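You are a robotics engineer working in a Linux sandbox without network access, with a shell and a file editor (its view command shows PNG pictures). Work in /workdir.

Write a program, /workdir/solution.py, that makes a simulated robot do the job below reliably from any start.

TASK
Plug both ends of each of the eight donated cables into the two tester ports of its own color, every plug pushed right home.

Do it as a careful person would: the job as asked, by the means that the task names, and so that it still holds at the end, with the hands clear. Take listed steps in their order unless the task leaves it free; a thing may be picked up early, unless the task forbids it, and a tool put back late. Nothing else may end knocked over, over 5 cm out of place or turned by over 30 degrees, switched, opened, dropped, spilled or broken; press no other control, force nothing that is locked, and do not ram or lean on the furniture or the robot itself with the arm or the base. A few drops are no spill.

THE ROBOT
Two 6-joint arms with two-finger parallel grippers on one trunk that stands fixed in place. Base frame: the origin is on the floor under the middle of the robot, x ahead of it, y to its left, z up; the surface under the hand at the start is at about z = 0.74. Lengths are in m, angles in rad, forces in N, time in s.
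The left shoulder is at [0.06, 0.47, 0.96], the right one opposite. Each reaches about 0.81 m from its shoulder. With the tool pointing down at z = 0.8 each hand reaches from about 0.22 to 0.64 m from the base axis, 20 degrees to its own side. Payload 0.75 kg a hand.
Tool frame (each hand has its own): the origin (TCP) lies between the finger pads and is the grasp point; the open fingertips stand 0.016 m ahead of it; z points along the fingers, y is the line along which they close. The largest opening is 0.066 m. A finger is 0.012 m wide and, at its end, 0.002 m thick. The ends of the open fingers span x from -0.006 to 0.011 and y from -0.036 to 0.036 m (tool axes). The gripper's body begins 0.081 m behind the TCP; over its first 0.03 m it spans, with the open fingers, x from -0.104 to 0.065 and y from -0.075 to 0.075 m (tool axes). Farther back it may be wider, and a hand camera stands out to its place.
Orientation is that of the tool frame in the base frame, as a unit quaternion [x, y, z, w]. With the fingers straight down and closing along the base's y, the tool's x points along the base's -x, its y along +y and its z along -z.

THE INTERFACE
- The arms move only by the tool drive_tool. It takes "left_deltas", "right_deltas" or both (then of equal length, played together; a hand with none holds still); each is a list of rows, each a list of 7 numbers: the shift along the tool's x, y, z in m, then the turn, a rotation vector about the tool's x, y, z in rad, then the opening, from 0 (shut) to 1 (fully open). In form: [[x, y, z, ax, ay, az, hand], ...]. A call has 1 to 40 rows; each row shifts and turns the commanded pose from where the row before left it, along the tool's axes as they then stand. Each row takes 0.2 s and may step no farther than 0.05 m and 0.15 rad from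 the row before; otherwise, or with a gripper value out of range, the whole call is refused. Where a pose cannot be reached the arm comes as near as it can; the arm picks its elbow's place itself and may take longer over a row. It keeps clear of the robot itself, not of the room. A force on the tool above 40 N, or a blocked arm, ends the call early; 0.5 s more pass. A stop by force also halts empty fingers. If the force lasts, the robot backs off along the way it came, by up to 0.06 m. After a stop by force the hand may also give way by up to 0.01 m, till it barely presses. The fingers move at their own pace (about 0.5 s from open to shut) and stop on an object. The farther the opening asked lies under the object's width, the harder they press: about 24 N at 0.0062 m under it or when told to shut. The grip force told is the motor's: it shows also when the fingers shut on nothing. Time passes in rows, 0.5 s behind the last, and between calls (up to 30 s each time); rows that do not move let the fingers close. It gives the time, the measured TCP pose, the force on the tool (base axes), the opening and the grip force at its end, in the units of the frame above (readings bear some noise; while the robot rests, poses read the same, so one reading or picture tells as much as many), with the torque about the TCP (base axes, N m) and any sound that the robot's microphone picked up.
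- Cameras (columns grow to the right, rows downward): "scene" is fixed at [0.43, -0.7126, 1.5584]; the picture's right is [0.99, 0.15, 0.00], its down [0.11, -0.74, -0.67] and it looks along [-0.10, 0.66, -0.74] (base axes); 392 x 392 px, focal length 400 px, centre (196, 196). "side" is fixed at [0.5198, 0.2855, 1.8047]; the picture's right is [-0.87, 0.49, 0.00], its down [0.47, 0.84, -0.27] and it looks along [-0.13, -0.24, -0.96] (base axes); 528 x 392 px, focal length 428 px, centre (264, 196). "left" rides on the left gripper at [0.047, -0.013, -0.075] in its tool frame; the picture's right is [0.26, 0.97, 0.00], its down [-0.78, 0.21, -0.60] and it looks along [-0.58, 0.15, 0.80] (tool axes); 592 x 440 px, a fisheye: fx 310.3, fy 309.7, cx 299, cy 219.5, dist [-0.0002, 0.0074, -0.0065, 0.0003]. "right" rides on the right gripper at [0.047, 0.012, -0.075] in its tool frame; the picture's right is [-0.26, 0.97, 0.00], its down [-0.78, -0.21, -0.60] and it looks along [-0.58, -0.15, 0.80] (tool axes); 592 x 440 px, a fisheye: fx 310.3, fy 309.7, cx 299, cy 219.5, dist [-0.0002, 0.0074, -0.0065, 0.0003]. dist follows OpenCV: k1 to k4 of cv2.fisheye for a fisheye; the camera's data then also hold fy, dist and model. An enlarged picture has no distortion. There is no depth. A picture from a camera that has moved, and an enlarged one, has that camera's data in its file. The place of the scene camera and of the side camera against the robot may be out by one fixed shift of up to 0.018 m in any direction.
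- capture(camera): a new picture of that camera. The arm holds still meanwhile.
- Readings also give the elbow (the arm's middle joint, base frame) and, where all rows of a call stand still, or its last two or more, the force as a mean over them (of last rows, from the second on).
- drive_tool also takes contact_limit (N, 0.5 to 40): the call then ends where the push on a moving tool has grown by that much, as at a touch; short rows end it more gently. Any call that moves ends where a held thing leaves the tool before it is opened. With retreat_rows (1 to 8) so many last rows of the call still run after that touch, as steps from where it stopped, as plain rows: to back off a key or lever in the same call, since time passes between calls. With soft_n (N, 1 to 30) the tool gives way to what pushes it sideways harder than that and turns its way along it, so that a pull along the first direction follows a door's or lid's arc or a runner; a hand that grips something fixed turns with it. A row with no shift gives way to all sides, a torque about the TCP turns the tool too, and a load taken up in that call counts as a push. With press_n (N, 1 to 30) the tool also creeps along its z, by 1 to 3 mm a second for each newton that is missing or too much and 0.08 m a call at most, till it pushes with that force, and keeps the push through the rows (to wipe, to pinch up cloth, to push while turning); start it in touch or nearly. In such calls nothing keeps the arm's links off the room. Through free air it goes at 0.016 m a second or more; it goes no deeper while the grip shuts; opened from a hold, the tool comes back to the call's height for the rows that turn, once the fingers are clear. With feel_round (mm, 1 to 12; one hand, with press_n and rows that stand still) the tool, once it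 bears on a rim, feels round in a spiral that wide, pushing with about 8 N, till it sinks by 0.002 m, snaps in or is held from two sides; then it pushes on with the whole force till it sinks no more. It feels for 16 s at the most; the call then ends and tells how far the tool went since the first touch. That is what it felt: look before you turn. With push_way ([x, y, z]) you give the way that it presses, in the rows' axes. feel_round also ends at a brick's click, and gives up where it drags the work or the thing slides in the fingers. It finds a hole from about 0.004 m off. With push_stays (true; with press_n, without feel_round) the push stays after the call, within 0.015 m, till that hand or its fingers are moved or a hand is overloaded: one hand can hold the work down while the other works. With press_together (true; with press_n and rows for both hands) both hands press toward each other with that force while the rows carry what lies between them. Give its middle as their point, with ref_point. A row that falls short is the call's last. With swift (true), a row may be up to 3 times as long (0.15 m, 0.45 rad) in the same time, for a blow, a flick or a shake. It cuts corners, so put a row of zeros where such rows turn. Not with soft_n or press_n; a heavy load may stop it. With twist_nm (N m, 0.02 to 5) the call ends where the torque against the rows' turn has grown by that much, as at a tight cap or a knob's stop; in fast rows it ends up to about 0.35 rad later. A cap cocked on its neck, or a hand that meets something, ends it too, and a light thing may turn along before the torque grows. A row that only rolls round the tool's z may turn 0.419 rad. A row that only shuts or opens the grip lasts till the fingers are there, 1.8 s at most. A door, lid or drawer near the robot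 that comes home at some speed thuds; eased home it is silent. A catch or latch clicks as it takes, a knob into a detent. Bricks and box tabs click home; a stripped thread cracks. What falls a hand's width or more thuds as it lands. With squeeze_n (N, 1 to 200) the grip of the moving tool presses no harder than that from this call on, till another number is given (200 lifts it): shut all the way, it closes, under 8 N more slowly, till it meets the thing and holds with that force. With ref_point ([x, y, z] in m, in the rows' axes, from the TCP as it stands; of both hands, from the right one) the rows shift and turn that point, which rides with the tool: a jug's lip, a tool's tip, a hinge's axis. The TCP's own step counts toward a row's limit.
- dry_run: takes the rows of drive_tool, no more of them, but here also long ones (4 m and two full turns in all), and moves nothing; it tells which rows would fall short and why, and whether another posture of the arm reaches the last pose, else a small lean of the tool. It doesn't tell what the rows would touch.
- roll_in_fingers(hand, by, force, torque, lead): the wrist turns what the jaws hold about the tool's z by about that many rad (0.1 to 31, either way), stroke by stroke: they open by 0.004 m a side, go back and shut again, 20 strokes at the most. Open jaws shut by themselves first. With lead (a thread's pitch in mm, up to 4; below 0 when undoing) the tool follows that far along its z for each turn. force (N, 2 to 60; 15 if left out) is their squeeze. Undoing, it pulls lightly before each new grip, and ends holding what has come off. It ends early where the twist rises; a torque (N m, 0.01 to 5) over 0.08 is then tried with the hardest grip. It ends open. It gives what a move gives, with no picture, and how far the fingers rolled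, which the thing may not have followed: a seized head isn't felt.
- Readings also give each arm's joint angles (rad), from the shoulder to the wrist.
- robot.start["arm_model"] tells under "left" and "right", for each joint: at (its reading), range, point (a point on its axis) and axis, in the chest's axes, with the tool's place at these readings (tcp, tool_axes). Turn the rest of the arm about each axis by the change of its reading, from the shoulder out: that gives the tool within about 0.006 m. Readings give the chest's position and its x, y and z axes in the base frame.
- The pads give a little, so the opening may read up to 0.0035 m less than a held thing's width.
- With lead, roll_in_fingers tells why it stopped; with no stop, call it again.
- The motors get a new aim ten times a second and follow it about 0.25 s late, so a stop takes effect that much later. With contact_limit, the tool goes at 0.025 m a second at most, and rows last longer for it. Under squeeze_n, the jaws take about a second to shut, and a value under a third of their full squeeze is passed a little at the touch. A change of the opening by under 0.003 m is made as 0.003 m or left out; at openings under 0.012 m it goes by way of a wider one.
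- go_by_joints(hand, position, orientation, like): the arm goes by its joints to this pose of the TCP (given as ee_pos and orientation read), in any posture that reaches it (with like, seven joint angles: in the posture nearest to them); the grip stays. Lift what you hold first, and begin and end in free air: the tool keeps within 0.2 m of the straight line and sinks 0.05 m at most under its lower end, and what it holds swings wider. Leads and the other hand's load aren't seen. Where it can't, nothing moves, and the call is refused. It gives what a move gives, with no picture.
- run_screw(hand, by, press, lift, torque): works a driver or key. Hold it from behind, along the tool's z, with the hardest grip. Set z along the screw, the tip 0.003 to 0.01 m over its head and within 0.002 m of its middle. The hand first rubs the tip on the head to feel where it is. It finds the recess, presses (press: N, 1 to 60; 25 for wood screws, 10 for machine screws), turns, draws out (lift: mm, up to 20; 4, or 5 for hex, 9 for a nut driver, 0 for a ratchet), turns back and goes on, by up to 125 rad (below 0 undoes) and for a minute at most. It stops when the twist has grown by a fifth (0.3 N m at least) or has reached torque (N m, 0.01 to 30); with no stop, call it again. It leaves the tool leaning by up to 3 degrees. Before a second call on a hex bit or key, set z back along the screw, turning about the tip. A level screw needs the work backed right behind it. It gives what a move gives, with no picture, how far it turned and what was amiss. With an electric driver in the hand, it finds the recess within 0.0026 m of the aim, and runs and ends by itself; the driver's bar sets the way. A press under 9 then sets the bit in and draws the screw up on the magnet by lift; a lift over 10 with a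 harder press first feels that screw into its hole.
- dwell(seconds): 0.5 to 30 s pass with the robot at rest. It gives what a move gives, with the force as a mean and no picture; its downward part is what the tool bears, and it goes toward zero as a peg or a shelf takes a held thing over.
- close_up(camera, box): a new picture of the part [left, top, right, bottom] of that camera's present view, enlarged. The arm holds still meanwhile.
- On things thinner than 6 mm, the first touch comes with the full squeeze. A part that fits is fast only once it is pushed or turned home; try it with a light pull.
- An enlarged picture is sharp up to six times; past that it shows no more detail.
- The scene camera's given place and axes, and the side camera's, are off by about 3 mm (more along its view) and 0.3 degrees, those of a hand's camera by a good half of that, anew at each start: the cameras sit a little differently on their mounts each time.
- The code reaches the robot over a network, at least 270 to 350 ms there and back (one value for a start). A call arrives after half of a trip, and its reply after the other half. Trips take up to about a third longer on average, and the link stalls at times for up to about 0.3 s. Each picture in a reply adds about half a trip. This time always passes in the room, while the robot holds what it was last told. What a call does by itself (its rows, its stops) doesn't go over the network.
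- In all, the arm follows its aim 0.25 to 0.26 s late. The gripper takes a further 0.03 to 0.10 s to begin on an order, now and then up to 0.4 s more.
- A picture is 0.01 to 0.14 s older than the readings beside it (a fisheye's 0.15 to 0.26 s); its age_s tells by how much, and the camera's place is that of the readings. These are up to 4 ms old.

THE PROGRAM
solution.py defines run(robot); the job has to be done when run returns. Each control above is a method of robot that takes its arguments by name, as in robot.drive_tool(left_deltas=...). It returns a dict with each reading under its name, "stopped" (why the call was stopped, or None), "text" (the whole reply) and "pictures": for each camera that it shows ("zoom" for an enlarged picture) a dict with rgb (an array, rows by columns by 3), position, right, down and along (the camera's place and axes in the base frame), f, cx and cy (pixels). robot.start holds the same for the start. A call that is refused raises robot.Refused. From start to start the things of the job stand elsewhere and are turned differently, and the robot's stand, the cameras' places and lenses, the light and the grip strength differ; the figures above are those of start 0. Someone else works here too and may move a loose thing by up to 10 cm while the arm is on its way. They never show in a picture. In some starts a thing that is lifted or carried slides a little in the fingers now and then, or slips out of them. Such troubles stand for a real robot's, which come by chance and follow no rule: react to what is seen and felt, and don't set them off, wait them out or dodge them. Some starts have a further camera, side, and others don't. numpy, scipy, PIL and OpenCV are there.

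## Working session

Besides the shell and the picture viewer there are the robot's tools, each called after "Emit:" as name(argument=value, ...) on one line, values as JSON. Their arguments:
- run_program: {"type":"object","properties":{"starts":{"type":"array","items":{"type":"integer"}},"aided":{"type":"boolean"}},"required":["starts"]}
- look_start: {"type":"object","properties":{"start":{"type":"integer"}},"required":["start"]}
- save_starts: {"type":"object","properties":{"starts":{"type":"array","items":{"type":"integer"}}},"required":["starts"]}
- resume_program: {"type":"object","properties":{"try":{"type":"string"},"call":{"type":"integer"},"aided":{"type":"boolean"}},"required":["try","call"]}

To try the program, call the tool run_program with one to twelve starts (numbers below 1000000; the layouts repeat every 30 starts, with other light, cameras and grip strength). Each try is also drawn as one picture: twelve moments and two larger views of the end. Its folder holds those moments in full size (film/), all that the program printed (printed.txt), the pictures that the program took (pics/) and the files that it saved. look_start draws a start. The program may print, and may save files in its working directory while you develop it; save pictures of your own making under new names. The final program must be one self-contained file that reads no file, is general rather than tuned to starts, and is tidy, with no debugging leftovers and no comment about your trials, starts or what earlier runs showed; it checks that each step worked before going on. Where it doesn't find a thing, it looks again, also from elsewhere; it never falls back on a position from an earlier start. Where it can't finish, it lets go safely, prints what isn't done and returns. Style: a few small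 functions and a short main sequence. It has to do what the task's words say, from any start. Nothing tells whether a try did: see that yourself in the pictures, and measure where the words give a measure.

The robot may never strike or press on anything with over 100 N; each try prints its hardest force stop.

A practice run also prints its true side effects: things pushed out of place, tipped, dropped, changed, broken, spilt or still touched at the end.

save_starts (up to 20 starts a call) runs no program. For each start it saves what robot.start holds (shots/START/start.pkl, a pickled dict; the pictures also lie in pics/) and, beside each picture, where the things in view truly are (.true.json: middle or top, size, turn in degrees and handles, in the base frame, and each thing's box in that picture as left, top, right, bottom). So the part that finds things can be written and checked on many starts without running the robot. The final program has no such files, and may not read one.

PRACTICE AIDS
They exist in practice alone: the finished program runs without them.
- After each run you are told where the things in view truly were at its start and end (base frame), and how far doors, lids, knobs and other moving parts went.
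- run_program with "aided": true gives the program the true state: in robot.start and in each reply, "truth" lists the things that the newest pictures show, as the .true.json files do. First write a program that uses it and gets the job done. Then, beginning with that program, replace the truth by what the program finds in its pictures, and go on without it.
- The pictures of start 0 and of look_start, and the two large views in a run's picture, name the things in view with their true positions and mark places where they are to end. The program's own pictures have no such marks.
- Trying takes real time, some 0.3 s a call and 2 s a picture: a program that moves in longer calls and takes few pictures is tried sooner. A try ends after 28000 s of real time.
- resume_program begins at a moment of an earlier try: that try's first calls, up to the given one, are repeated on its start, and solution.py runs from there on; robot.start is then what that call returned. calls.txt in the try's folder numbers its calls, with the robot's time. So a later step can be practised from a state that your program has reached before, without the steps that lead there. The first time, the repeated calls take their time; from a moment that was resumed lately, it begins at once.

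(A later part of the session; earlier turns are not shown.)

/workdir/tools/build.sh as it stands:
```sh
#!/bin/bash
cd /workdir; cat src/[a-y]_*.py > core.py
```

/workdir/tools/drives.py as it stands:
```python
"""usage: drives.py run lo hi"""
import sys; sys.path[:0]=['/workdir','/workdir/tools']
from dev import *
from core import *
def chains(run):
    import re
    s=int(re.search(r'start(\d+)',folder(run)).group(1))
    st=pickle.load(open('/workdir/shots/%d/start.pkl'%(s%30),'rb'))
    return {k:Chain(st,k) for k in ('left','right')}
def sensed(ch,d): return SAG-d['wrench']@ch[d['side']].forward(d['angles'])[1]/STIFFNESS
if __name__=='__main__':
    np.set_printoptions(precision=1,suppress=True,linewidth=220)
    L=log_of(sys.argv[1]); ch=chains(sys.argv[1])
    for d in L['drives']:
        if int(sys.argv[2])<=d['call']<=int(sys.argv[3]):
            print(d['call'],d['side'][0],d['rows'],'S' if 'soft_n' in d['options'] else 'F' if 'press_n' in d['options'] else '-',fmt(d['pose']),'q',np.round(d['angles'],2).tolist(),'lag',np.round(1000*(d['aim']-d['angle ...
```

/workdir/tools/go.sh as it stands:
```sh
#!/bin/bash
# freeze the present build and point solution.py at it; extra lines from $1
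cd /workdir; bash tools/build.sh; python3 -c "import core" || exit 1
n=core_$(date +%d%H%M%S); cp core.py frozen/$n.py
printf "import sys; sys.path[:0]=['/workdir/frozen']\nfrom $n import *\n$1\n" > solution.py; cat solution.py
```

View /workdir/v/ends_042a.png

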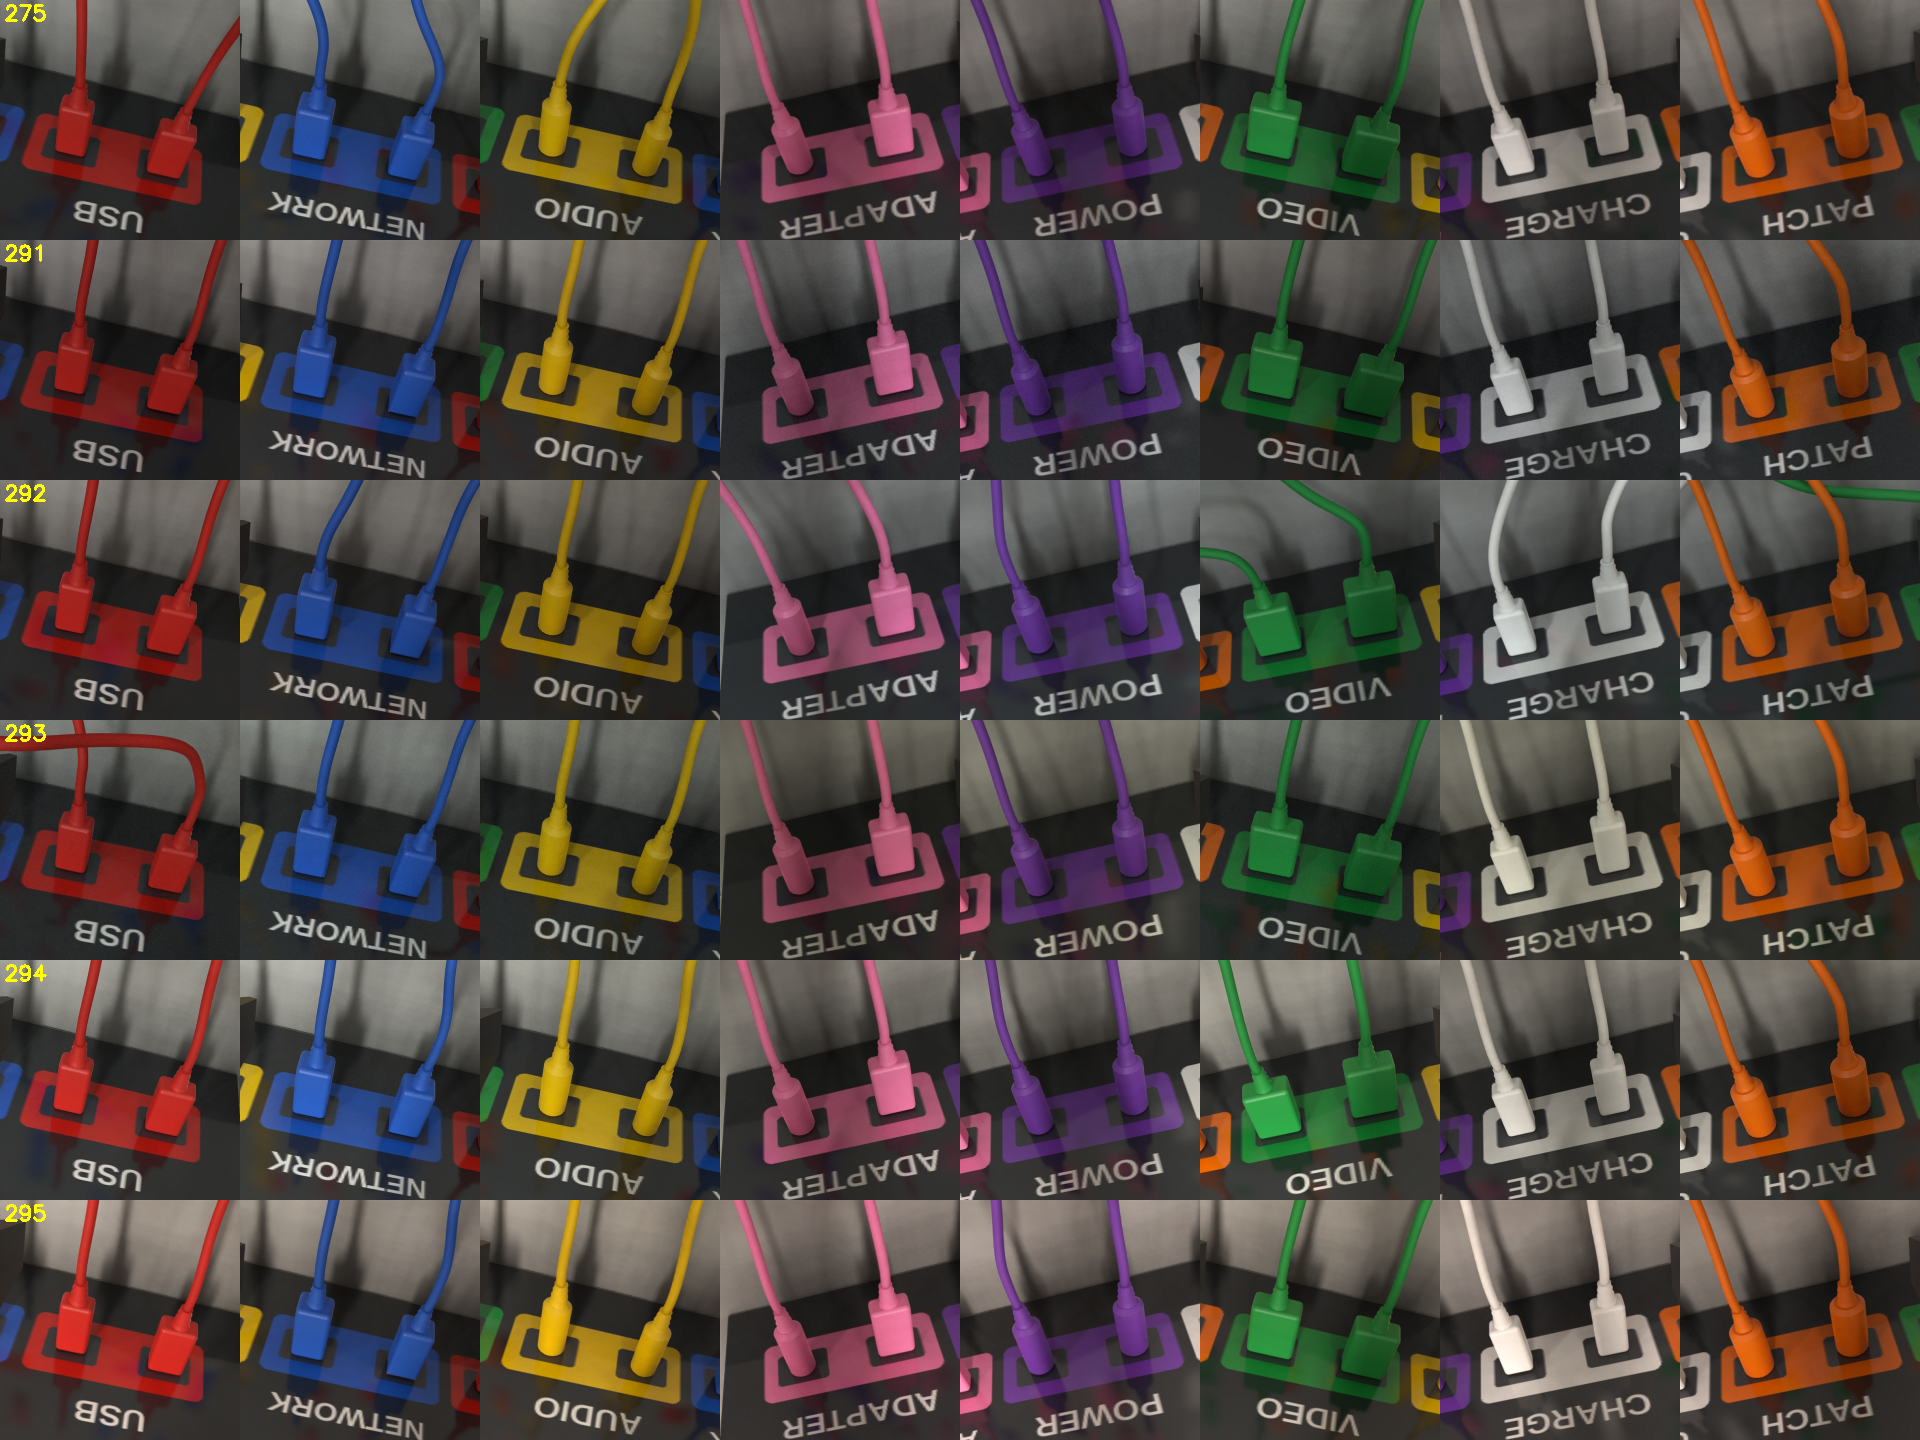

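View /workdir/v/ends_042b.png

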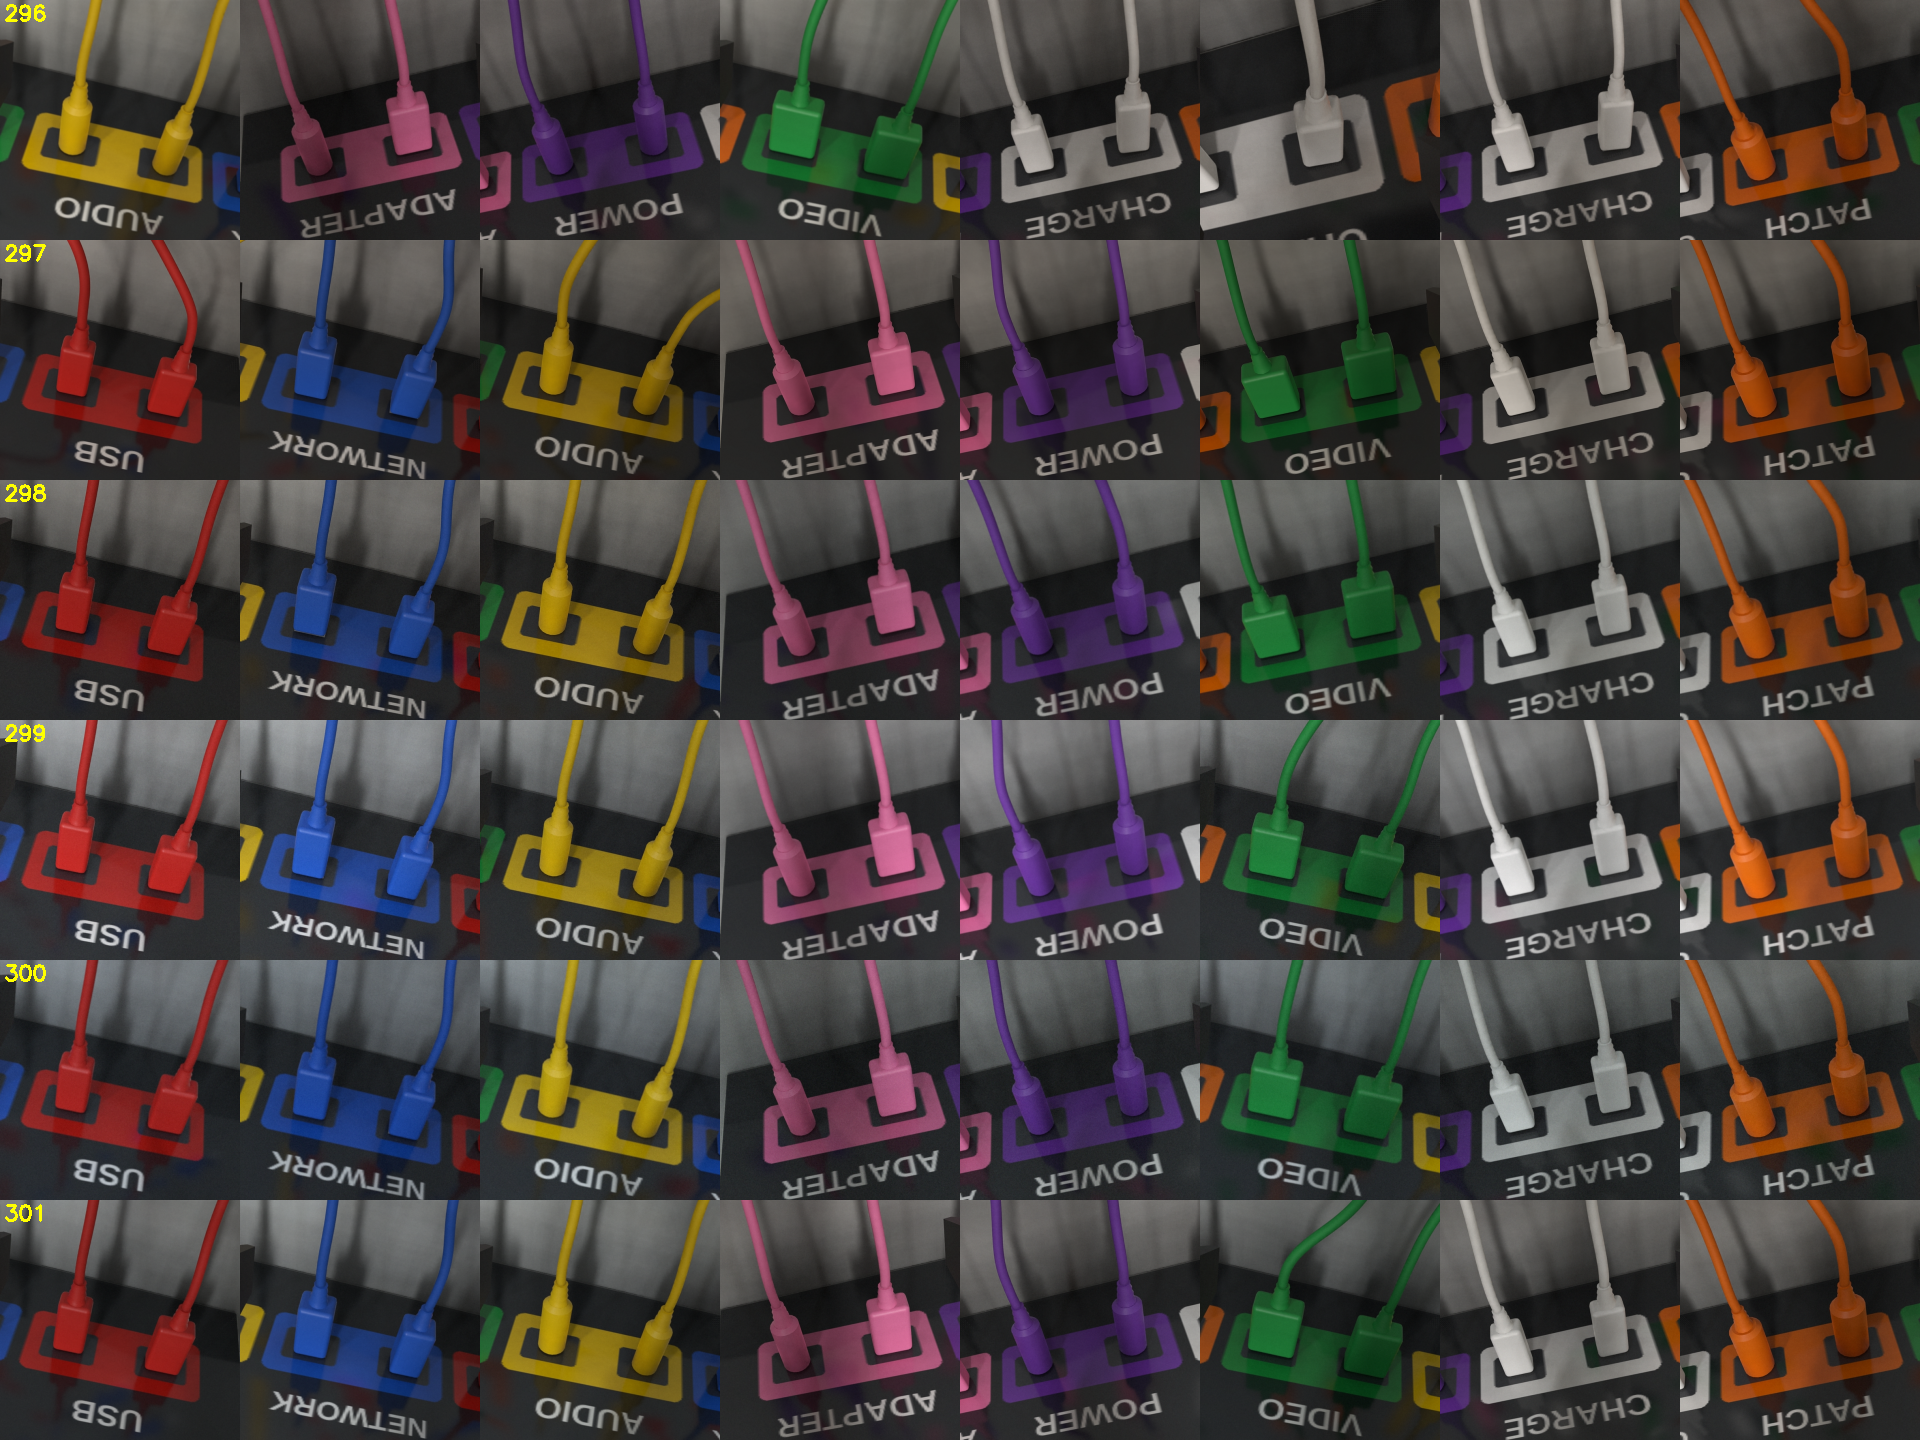

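```bash
cd /workdir && python3 - <<'EOF'
import glob, cv2, numpy as np
z=sorted(glob.glob('runs/042_start296/pics/*.png'), key=lambda p:int(p.split('/')[-1].split('_')[0]))
print([p.split('/')[-1][:-4] for p in z[-70:]])
zz=[p for p in z if 'zoom' in p][-28:]
ims=[]
for p in zz:
    im=cv2.resize(cv2.imread(p),(270,270),interpolation=cv2.INTER_AREA); cv2.putText(im,p.split('/')[-1][:-9],(4,20),0,0.6,(0,255,255),2); ims.append(im)
cv2.imwrite('v/a.png',np.vstack([np.hstack(ims[i:i+7]) for i in range(0,28,7)]))
EOF
grep -n -v 'drive_tool$\|capture$\|close_up$' runs/042_start296/calls.txt | head; tail -48 runs/042_start296/calls.txt | tr '\n' ';'
```

```text
['716_zoom', '718_left', '751_left', '753_left', '755_left', '756_zoom', '764_zoom', '766_left', '767_zoom', '769_left', '805_left', '806_zoom', '809_right', '811_right', '813_right', '814_zoom', '820_zoom', '822_right', '823_zoom', '825_right', '864_right', '866_right', '870_left', '871_zoom', '877_zoom', '879_left', '880_zoom', '882_left', '929_right', '930_zoom', '933_left', '934_zoom', '936_left', '937_zoom', '939_left', '940_zoom', '943_right', '944_zoom', '946_right', '947_zoom', '950_left', '951_zoom', '955_right', '956_zoom', '958_right', '959_zoom', '968_right', '969_zoom', '971_right', '972_zoom', '975_left', '976_zoom', '978_left', '979_zoom', '981_left', '982_zoom', '985_right', '986_zoom', '988_right', '989_zoom', '992_left', '993_zoom', '996_right', '997_zoom', '999_right', '1000_zoom', '1010_right', '1011_zoom', '1013_right', '1014_zoom']
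901 1473.7 s drive_tool;902 1474.0 s capture;903 1474.6 s close_up;904 1477.0 s drive_tool;905 1477.5 s capture;906 1478.1 s close_up;907 1482.9 s drive_tool;908 1485.3 s drive_tool;909 1485.7 s capture;910 1486.2 s close_up;911 1488.6 s drive_tool;912 1488.9 s capture;913 1489.5 s close_up;914 1491.7 s drive_tool;915 1492.1 s capture;916 1492.7 s close_up;917 1496.4 s drive_tool;918 1498.8 s drive_tool;919 1499.1 s capture;920 1499.8 s close_up;921 1502.2 s drive_tool;922 1502.5 s capture;923 1503.0 s close_up;924 1506.3 s drive_tool;925 1510.0 s drive_tool;926 1510.4 s capture;927 1511.0 s close_up;928 1515.1 s drive_tool;929 1518.6 s drive_tool;930 1518.9 s capture;931 1519.5 s close_up;932 1522.5 s drive_tool;933 1522.9 s capture;934 1523.4 s close_up;935 1526.1 s drive_tool;936 1528.2 s drive_tool;937 1530.3 s drive_tool;938 1532.1 s drive_tool;939 1533.8 s drive_tool;940 1535.3 s drive_tool;941 1537.2 s drive_tool;942 1539.4 s drive_tool;943 1539.8 s capture;944 1540.4 s close_up;945 1542.8 s drive_tool;946 1543.1 s capture;947 1543.7 s close_up;948 1548.4 s drive_tool;
```

View /workdir/v/a.png

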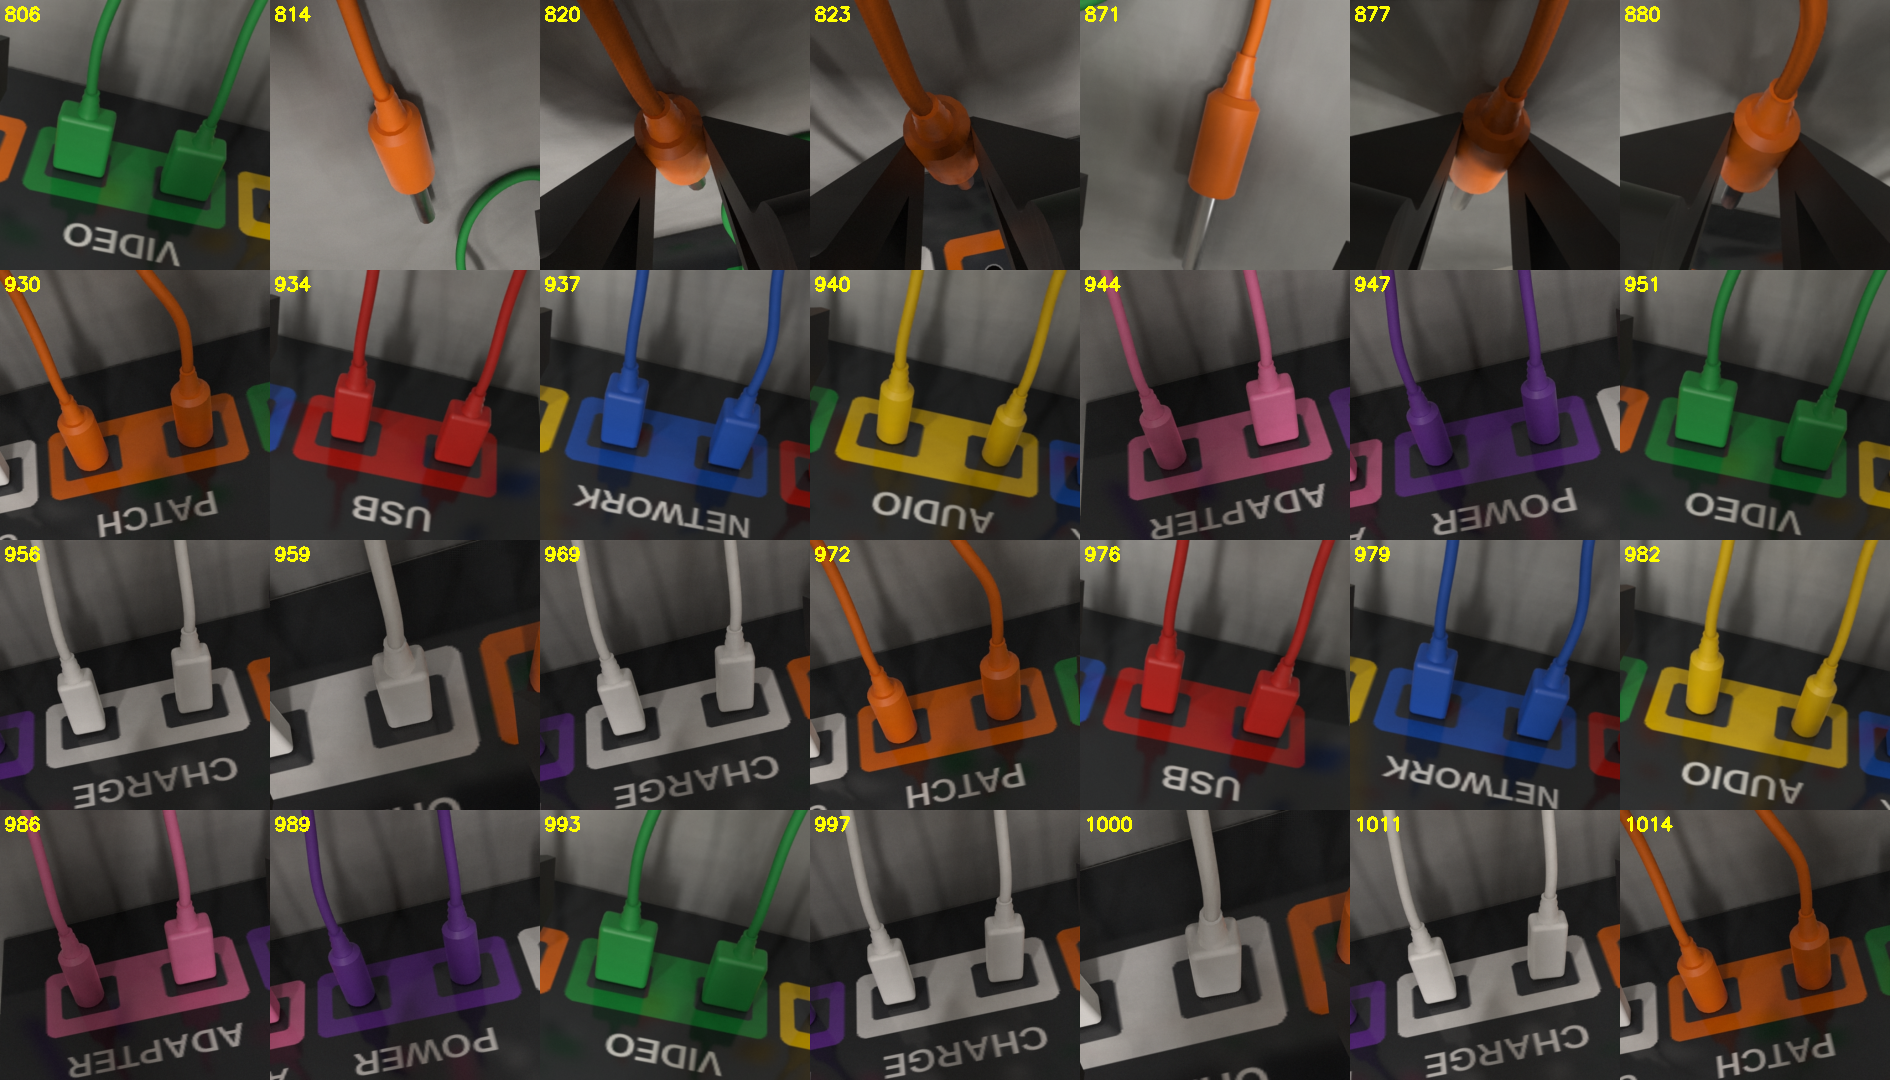

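Emit:
save_starts(starts=[296])

```text
shots/296: start.pkl, pics/000_scene.true.json, pics/000_right.true.json, pics/000_left.true.json, pics/000_side.true.json
```

```bash
cd /workdir && cp solution.py frozen/final_042.py && grep -v '^ *$' runs/041_start282/printed.txt | cut -c1-260 | sed -n 31,42p; grep -h "press width" runs/03[0-9]_*/printed.txt runs/04*/printed.txt | cut -c1-100 | sort | awk '{print $3}' | sort -n | tr '\n' ' '; bash tools/go.sh "LOG['start']=296; run=probe"
```

```text
red t=1757 call 63 real 1882
  port 1 [ 0.   1.  -0.2  0.  -0.8 -2.3] share 0.28
  port -1 [-0.3 -0.8 -1.  -0.  -3.8  4.5] share 0.29
  askew [-0.2 -0.9 -1.3  0.1 -4.   4.4] [5.7 0.6 0.1] share 0.31
  press width 8.4 tilt 14 [ 0.7  2.   0.5 -0.3  0.3 -0.1]
  push 4.9,-0.1,-3.9@0/3 5.0,-0.2,-3.8@2/6 5.1,-0.2,-3.8@4/4 5.3,-0.2,-3.8@6/5 5.7,-0.5,-3.7@8/7 5.9,-0.4,-3.5@10/11 6.1,-0.3,-3.2@12/15 6.1,-0.3,-3.2@13/17 6.1,-0.3,-3.2@15/22 no
red t=1798 call 87 real 1962
  port 1 [-0.   0.9 -0.3  0.  -0.8 -2.4] share 0.29
  port -1 [ 0.3 -0.4  0.2  0.   0.   1.7] share 0.27
blue t=1800 call 90 real 1966
  port 1 [ 0.3  0.5 -0.2  0.  -0.7 -1.4] share 0.31
  port -1 [-0.2  0.  -0.3 -0.  -1.2  0.3] share 0.30
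4.1 4.8 4.9 4.9 4.9 5.0 5.0 5.0 5.0 5.0 5.0 5.0 5.0 5.0 5.0 5.0 5.0 5.0 5.1 5.1 5.1 5.1 5.1 5.1 5.1 5.1 5.1 5.1 5.1 5.1 5.1 5.1 5.1 5.1 5.1 5.2 5.2 5.2 5.2 5.2 5.2 5.2 5.2 5.2 5.2 5.3 5.3 5.3 5.3 5.3 5.3 5.3 5.3 5.3 5.3 5.3 5.3 5.3 5.3 5.3 5.3 5.3 5.3 5.3 5.3 5.3 5.3 5.3 5.3 5.3 5.3 5.4 5.4 5.4 5.4 5.4 5.4 5.4 5.4 5.4 5.4 5.4 5.4 5.4 5.4 5.4 5.4 5.5 5.5 5.5 5.5 5.5 5.5 5.5 5.5 5.6 5.6 5.7 8.4 9.4 11.4 11.8 12.8 13.5 13.6 13.7 13.7 import sys; sys.path[:0]=['/workdir/frozen']
from core_01155937 import *
LOG['start']=296; run=probe
```

Emit:
resume_program(try="042_start296", call=948)

```text
start 296: the program ran to its end; ended at 1829 s after 171 calls; force stops 1, the hardest at 40 N; side effects: none; picture: runs/044_start296/film.png
truly, at the start (base frame, m): red cable middle [0.404, 0.231, 0.743]; red plug middle [0.494, 0.282, 0.745], turned -73.0 degrees; red plug middle [0.501, 0.237, 0.745], turned -73.0 degrees; blue cable middle [0.378, 0.392, 0.743]; blue plug middle [0.474, 0.413, 0.747], turned -91.0 degrees; blue plug middle [0.479, 0.368, 0.747], turned -91.0 degrees; yellow cable middle [0.354, 0.162, 0.743]; yellow plug middle [0.454, 0.183, 0.746], turned -90.0 degrees; yellow plug middle [0.448, 0.138, 0.746], turned -90.0 degrees; green cable middle [0.335, -0.051, 0.744]; green plug middle [0.408, 0.012, 0.746], turned -63.0 degrees; green plug middle [0.437, -0.024, 0.746], turned -64.0 degrees; orange cable middle [0.371, 0.092, 0.743]; orange plug middle [0.482, 0.106, 0.747], turned -94.0 degrees; orange plug middle [0.473, 0.061, 0.747], turned -94.0 degrees; white cable middle [0.326, -0.085, 0.744]
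truly, at the end (base frame, m): red cable middle [0.435, 0.342, 0.771]; red plug middle [0.53, 0.367, 0.792], turned -90.0 degrees; red plug middle [0.528, 0.322, 0.792], turned -90.0 degrees; blue cable middle [0.438, 0.252, 0.768]; blue plug middle [0.532, 0.277, 0.792], turned -90.0 degrees; blue plug middle [0.532, 0.232, 0.792], turned -90.0 degrees; yellow cable middle [0.438, 0.164, 0.776]; yellow plug middle [0.533, 0.188, 0.792], turned -90.0 degrees; yellow plug middle [0.532, 0.142, 0.792], turned -90.0 degrees; green cable middle [0.437, 0.083, 0.768]; green plug middle [0.53, 0.098, 0.792], turned -90.0 degrees; green plug middle [0.53, 0.053, 0.791], turned -90.0 degrees; orange cable middle [0.439, -0.028, 0.773]; orange plug middle [0.541, 0.008, 0.792], turned -91.0 degrees; orange plug middle [0.541, -0.038, 0.792], turned -90.0 degrees; white cable middle [0.439, -0.095, 0.769]
```

```bash
cd /workdir && cp frozen/final_042.py solution.py; grep -v '^ *$' runs/044_start296/printed.txt | cut -c1-280 | grep -A7 '^white'; python3 tools/drives.py 044_start296 44 70 | cut -c1-250
```

```text
white t=1620 call 44 real 1676
  port 1 [-0.7  2.6 -0.7  0.  -2.3 -9.4] share 0.31
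  port -1 [-1.1  1.  -0.8 -0.  -2.7 -1.5] share 0.32
  askew [-1.9  2.6  0.2  1.2  0.  -8.5] [ 3.9 -0.3  0.2] share 0.28
  press width 10.0 tilt 45 [ 1.6 -1.8  0.8  0.5  0.4  0.3]
white t=1645 call 57 real 1702
  port 1 [ -1.3   3.1  -0.7   0.   -2.8 -11.2] share 0.30
  port -1 [-1.2  0.8 -0.7 -0.  -2.7 -1.4] share 0.32
  askew [ -1.5   3.3  -0.7   0.8  -1.6 -10. ] [ 4.2 -0.2 -0.1] share 0.29
  press width 10.4 tilt 45 [ 1.9 -2.7  0.8  0.8  0.2  0.1]
white t=1664 call 69 real 1723
  port 1 [ -1.4   3.2  -1.    0.   -3.8 -12.2] share 0.31
  port -1 [-0.9  0.9 -0.8 -0.  -2.9 -1.5] share 0.32
orange t=1666 call 72 real 1727
  port 1 [ 0.4  0.7  0.2 -0.  -1.  -1.6] share 0.26
  port -1 [ 0.7  0.3 -0.  -0.  -1.4  0.3] share 0.27
red t=1669 call 75 real 1731
  port 1 [-0.8  0.1 -0.2 -0.  -0.6  0.1] share 0.30
--
white t=1702 call 96 real 1760
  port 1 [ -1.6   3.3  -1.2   0.   -3.9 -11.6] share 0.30
  port -1 [-1.3  0.9 -0.8 -0.  -2.6 -1.6] share 0.32
  askew [ -1.9   3.5  -1.1   1.4  -2.7 -10.3] [ 3.8 -0.1 -0.2] share 0.29
  press width 10.4 tilt 45 [ 0.8 -2.4  0.4  0.5  0.5  0.5]
white t=1730 call 110 real 1783
  port 1 [ -1.8   3.7  -1.4   0.1  -4.7 -12.6] share 0.30
  port -1 [-1.1  1.1 -0.8 -0.  -2.8 -1.8] share 0.32
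  askew [ -1.9   3.8  -1.4   1.   -5.2 -11.5] [ 3.6 -0.2  0.4] share 0.28
  press width 10.4 tilt 45 [ 0.7 -2.5  0.2  0.6  0.1  0.2]
white t=1751 call 123 real 1803
  port 1 [ -1.9   3.4  -1.4   0.1  -4.7 -11.9] share 0.29
  port -1 [-1.   1.  -0.8 -0.  -2.8 -1.7] share 0.32
orange t=1753 call 126 real 1807
  port 1 [ 0.4  0.4  0.2 -0.  -1.  -1.1] share 0.26
  port -1 [ 0.6 -0.  -0.  -0.  -1.5  0.7] share 0.26
red t=1756 call 129 real 1810
  port 1 [-0.4 -0.  -0.2 -0.  -0.7  0. ] share 0.30
--
white t=1790 call 150 real 1841
  port 1 [ -1.6   3.3  -1.4   0.1  -4.9 -11.7] share 0.30
  port -1 [-0.8  0.8 -0.8 -0.  -2.9 -1.5] share 0.32
  askew [ -1.7   3.4  -1.5   1.1  -6.  -10.8] [ 3.9 -0.3  0.6] share 0.28
  press width 10.0 tilt 45 [ 1.8 -2.9  0.1  0.4  0.2  0.5]
white t=1817 call 164 real 1867
  port 1 [ -2.    2.9  -1.2   0.   -4.3 -10. ] share 0.29
  port -1 [-0.9  1.1 -0.8 -0.  -2.7 -1.9] share 0.32
orange t=1819 call 167 real 1871
  port 1 [ 0.5  0.5  0.2 -0.  -1.  -1.9] share 0.27
  port -1 [ 0.7  0.2 -0.  -0.  -1.3  0.4] share 0.28
not home [] askew {Port(colour=5, side=1)}
45 l 14 - [-202.2  300.7  249.8 -179.6    0.1 -179.9] q [0.46, -0.09, 1.91, -0.02, 1.36, 0.38] lag [ -7 -11  -1  -1  11  -7] sensed [-7 -5 12 -5 29 -4] F [ 7. -5.  1.] w66.0 
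46 r 13 - [-100.8 -132.7  135.2 -179.7   14.9 -179.8] q [0.85, 0.6, 1.33, -0.27, 1.06, 0.91] lag [ 0 -6 -3 -1 -3  0] sensed [  7  -8 -15  -2 -38   4] F [-8. -9.  1.] w66.0 
49 r 7 - [ -70.5 -112.    97.5 -179.5   44.8 -179.5] q [0.97, 0.68, 1.52, -1.09, 0.74, 1.67] lag [ 6 -2 18 -9 -5 15] sensed [4 1 8 8 2 2] F [3. 2. 2.] w50.0 
52 r 5 - [ -46.6 -108.8   56.8 -179.8   45.3  179.9] q [0.93, 0.81, 1.43, -1.15, 0.7, 1.72] lag [ 3  3  2  8 -5 -5] sensed [ 8 -1  2  3 -8  1] F [-0. -1.  3.] w24.0 
53 r 6 S [ -40.8 -108.6   55.3 -179.9   44.8  179.8] q [0.92, 0.82, 1.4, -1.13, 0.7, 1.69] lag [ -3   3 -10   4  -4  -8] sensed [ 18  -2  -9  -6 -30  -2] F [-6. -9.  4.] w24.0 
54 r 6 S [ -41.1 -106.4   58.3 -179.9   45.2 -179.8] q [0.93, 0.82, 1.4, -1.13, 0.7, 1.69] lag [ -4   3  -9  10  -6 -12] sensed [ 10  -5 -11  -9 -27  -1] F [-7. -8.  3.] w24.0 
55 r 3 - [ -41.8 -108.6   56.  -179.7   44.6  179.6] q [0.92, 0.82, 1.4, -1.11, 0.71, 1.68] lag [ -2   1  -7  -9 -12  -3] sensed [  7  -2 -12 -11 -32  -5] F [-10. -10.   5.] w10.0 
56 r 3 - [ -41.9 -106.5   56.6  180.    44.7 -179.9] q [0.93, 0.82, 1.4, -1.12, 0.7, 1.68] lag [ -3   3 -10  -1  -1  -3] sensed [ 12  -5  -5  -4 -16  -2] F [-3. -4.  2.] w19.2 
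57 r 5 - [ -55.1 -109.    97.1 -179.6   44.7  179.9] q [0.95, 0.72, 1.45, -1.06, 0.75, 1.62] lag [  3 -25  -4   6  -2  -9] sensed [-11 -19  -5  -8  11  -3] F [ 1.  3. -6.] w19.2 
58 r 7 - [-100.8 -136.6  137.5 -179.6   14.8  179.9] q [0.84, 0.59, 1.34, -0.27, 1.06, 0.91] lag [ -5 -22 -12   6   2  -8] sensed [ -4 -17  -6  -5   2  -3] F [ 0.  1. -5.] w66.0 
61 r 7 - [ -71.8 -111.3   98.4 -179.8   45.2 -179.8] q [0.97, 0.68, 1.53, -1.1, 0.74, 1.69] lag [ 4  0 14  2 -5  1] sensed [-1  2  7  7  2  2] F [2. 2. 3.] w50.0 
64 r 5 - [ -47.3 -107.3   55.9 -180.    45.  -179.9] q [0.93, 0.81, 1.43, -1.14, 0.7, 1.71] lag [ 4  8 -3  0  0  3] sensed [ 10  -4  -7  -5 -20   0] F [-4. -6.  3.] w24.0 
65 r 6 S [ -39.1 -106.9   56.8  179.8   44.9 -180. ] q [0.92, 0.82, 1.4, -1.12, 0.69, 1.68] lag [  0  10 -11   2   3   2] sensed [ 18  -4 -11  -8 -29  -2] F [-7. -9.  4.] w24.0 
66 r 5 S [ -40.8 -106.1   56.1 -179.9   44.9  180. ] q [0.93, 0.83, 1.4, -1.12, 0.7, 1.68] lag [  1  10 -11  -2   2   5] sensed [ 14  -4  -9  -7 -25  -1] F [-6. -8.  4.] w24.0 
67 r 3 - [ -41.6 -108.2   54.3 -179.3   44.8  179.9] q [0.93, 0.83, 1.4, -1.12, 0.71, 1.68] lag [  0   7 -11  -4  -9   3] sensed [  6  -6 -14 -11 -32   4] F [-10. -10.   4.] w10.4 
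68 r 3 - [ -41.1 -106.6   54.8 -179.6   44.9  179.9] q [0.93, 0.83, 1.39, -1.12, 0.71, 1.68] lag [ 0  6 -8 -3 -6  3] sensed [ 10  -5  -9  -9 -24  -3] F [-6. -7.  3.] w19.2 
69 r 5 - [ -51.7 -109.2  101.2 -179.6   45.1  179.5] q [0.94, 0.72, 1.44, -1.06, 0.76, 1.61] lag [  8 -19  -3   6   3  -3] sensed [ -6 -13   4   2  21  -4] F [ 5.  6. -4.] w19.2 
70 r 7 - [ -99.8 -136.9  139.3 -179.8   14.8 -179.8] q [0.84, 0.58, 1.34, -0.27, 1.06, 0.9] lag [ -2 -19 -12   2   2   3] sensed [ -4 -18  -8  -7  -3  -5] F [-1.  0. -5.] w66.0 
```

```bash
cd /workdir && cat > /tmp/t32.py <<'EOF'
import glob, re, numpy as np, collections
res=collections.defaultdict(list)
for d in sorted(glob.glob('/workdir/runs/0[34]*')):
    try: L=[l for l in open(d+'/printed.txt') if l.strip()]
    except OSError: continue
    col=None
    for i,l in enumerate(L):
        m=re.match(r'(\w+) t=',l)
        if m: col=m.group(1)
        m=re.match(r'  press width ([\d.]+) tilt (\d+)',l)
        if m:
            w,t=float(m.group(1)),int(m.group(2))
            a=re.match(r'  askew \[(.*?)\]',L[i-1]); yaw=float(a.group(1).split()[5]) if a else np.nan
            res[t].append((col,w,yaw,d[-12:]))
for t in sorted(res):
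    print('tilt',t,len(res[t]),collections.Counter(c for c,*_ in res[t]),'wide:',[(c,w,y,d) for c,w,y,d in res[t] if w>6])
EOF
python3 /tmp/t32.py; sed -n '/^def hold_sleeve/,/^# ----/p' src/f_act.py
```

```text
tilt 10 9 Counter({'pink': 9}) wide: []
tilt 14 6 Counter({'purple': 3, 'red': 2, 'pink': 1}) wide: [('red', 11.4, 4.8, '041_start282'), ('red', 8.4, 4.4, '041_start282')]
tilt 20 25 Counter({'purple': 12, 'pink': 7, 'red': 3, None: 3}) wide: []
tilt 25 24 Counter({'purple': 10, 'orange': 8, 'yellow': 5, None: 1}) wide: []
tilt 29 1 Counter({'yellow': 1}) wide: []
tilt 35 5 Counter({'orange': 4, 'yellow': 1}) wide: []
tilt 45 42 Counter({'orange': 31, 'white': 5, 'green': 4, 'yellow': 2}) wide: [('orange', 13.6, nan, '/031_start48'), ('orange', 9.4, 0.2, '/031_start48'), ('orange', 12.8, -0.7, '/032_start71'), ('green', 11.8, -1.3, '/033_start63'), ('green', 13.7, -7.9, '/033_start63'), ('green', 13.7, -15.4, '/033_start63'), ('orange', 13.5, nan, '036_start217'), ('white', 10.0, -8.5, '044_start296'), ('white', 10.4, -10.0, '044_start296'), ('white', 10.4, -10.3, '044_start296'), ('white', 10.4, -11.5, '044_start296'), ('white', 10.0, -10.8, '044_start296')]
def hold_sleeve(tilt):
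    return hold(tilt, ON_SLEEVE) @ pose([0.002, 0, 0.006])


def shove(hand, port, axis, lead):
    """One brisk push of bounded force, for a plug that a slow one doesn't move."""
    goal = hand.angles_for(axis(tip_offset(hand, port)[0] + 0.004)) + lead + strain(hand, SHOVE_FORCE * FORWARD)
    stopped = hand.bear(goal, stride=0.03, rest=2)
    print("  shove", np.round(1000 * tip_offset(hand, port), 1), np.round(hand.wrench[:3]), "SNAP" if hand.snapped else "no", stopped)  #DEV
    if not stopped:
        hand.follow(hand.angles + SAG, stride=0.01, soft_n=30)


def press_home(hand, port, zoom, force):
    """Straightens a plug in its port and pushes it from behind its shoulder, where the fingers can't slip."""
    (effort, roll), tilt = min(zip(port_efforts(hand, port, hold_sleeve), TILTS))
    if effort == np.inf:
        raise Setback("the port is out of reach")
    where = fit_in_port([zoom], port, LEVEL_IN_PORT)[0]
    hand.opening = 0.05
    hand.travel(at_height(seated(port, tip_of(where, port)[0] - 0.03, roll) @ hold_sleeve(tilt), TRAVEL_Z))
    hand.look()
    where, share = fit_in_port([zoom, hand.look_at(where[:3, 3], 0.035)], port, ASKEW_IN_PORT, (0, 0.15))
    draw(port_kind(port), where)  #DEV
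    print("  askew", fmt(inverse(seated(port)) @ where), np.round(1000 * tip_of(where, port), 1), "share %.2f" % share)  #DEV
    straight = seated(port, tip_of(where, port)[0], roll)
    tool = shifted(straight, carry(where, ON_SLEEVE * FORWARD) - carry(straight, ON_SLEEVE * FORWARD)) @ hold_sleeve(tilt)
    hand.opening, behind = 0.024, shifted(tool, -0.008 * FORWARD)
    hand.move(at_height(behind, TRAVEL_Z), behind)
    lead = hand.arrive(tool, FORWARD, 0.0008, 3)
    hand.grip(0.0)
    print("  press width %.1f" % (1000 * hand.width), "tilt %d" % np.degrees(tilt), fmt(inverse(tool) @ hand.pose))  #DEV
    hand.held, hand.snapped = inverse(hold_sleeve(tilt)), False
    if 0.002 < hand.width < 0.0095:
        hand.follow(hand.angles_for(straight @ hold_sleeve(tilt)) + lead, stride=0.003, soft_n=30)
        aside = np.array([0, hand.bias, 0])
        push(hand, port, roll, aside, lead, (force, force), 0.01)
        if force >= PRESS_FORCE and not hand.snapped and abs(tip_offset(hand, port)[1:]).max() < 0.004:
            shove(hand, port, axis_of(hand, port, roll, aside), lead)
    let_go(hand)
```

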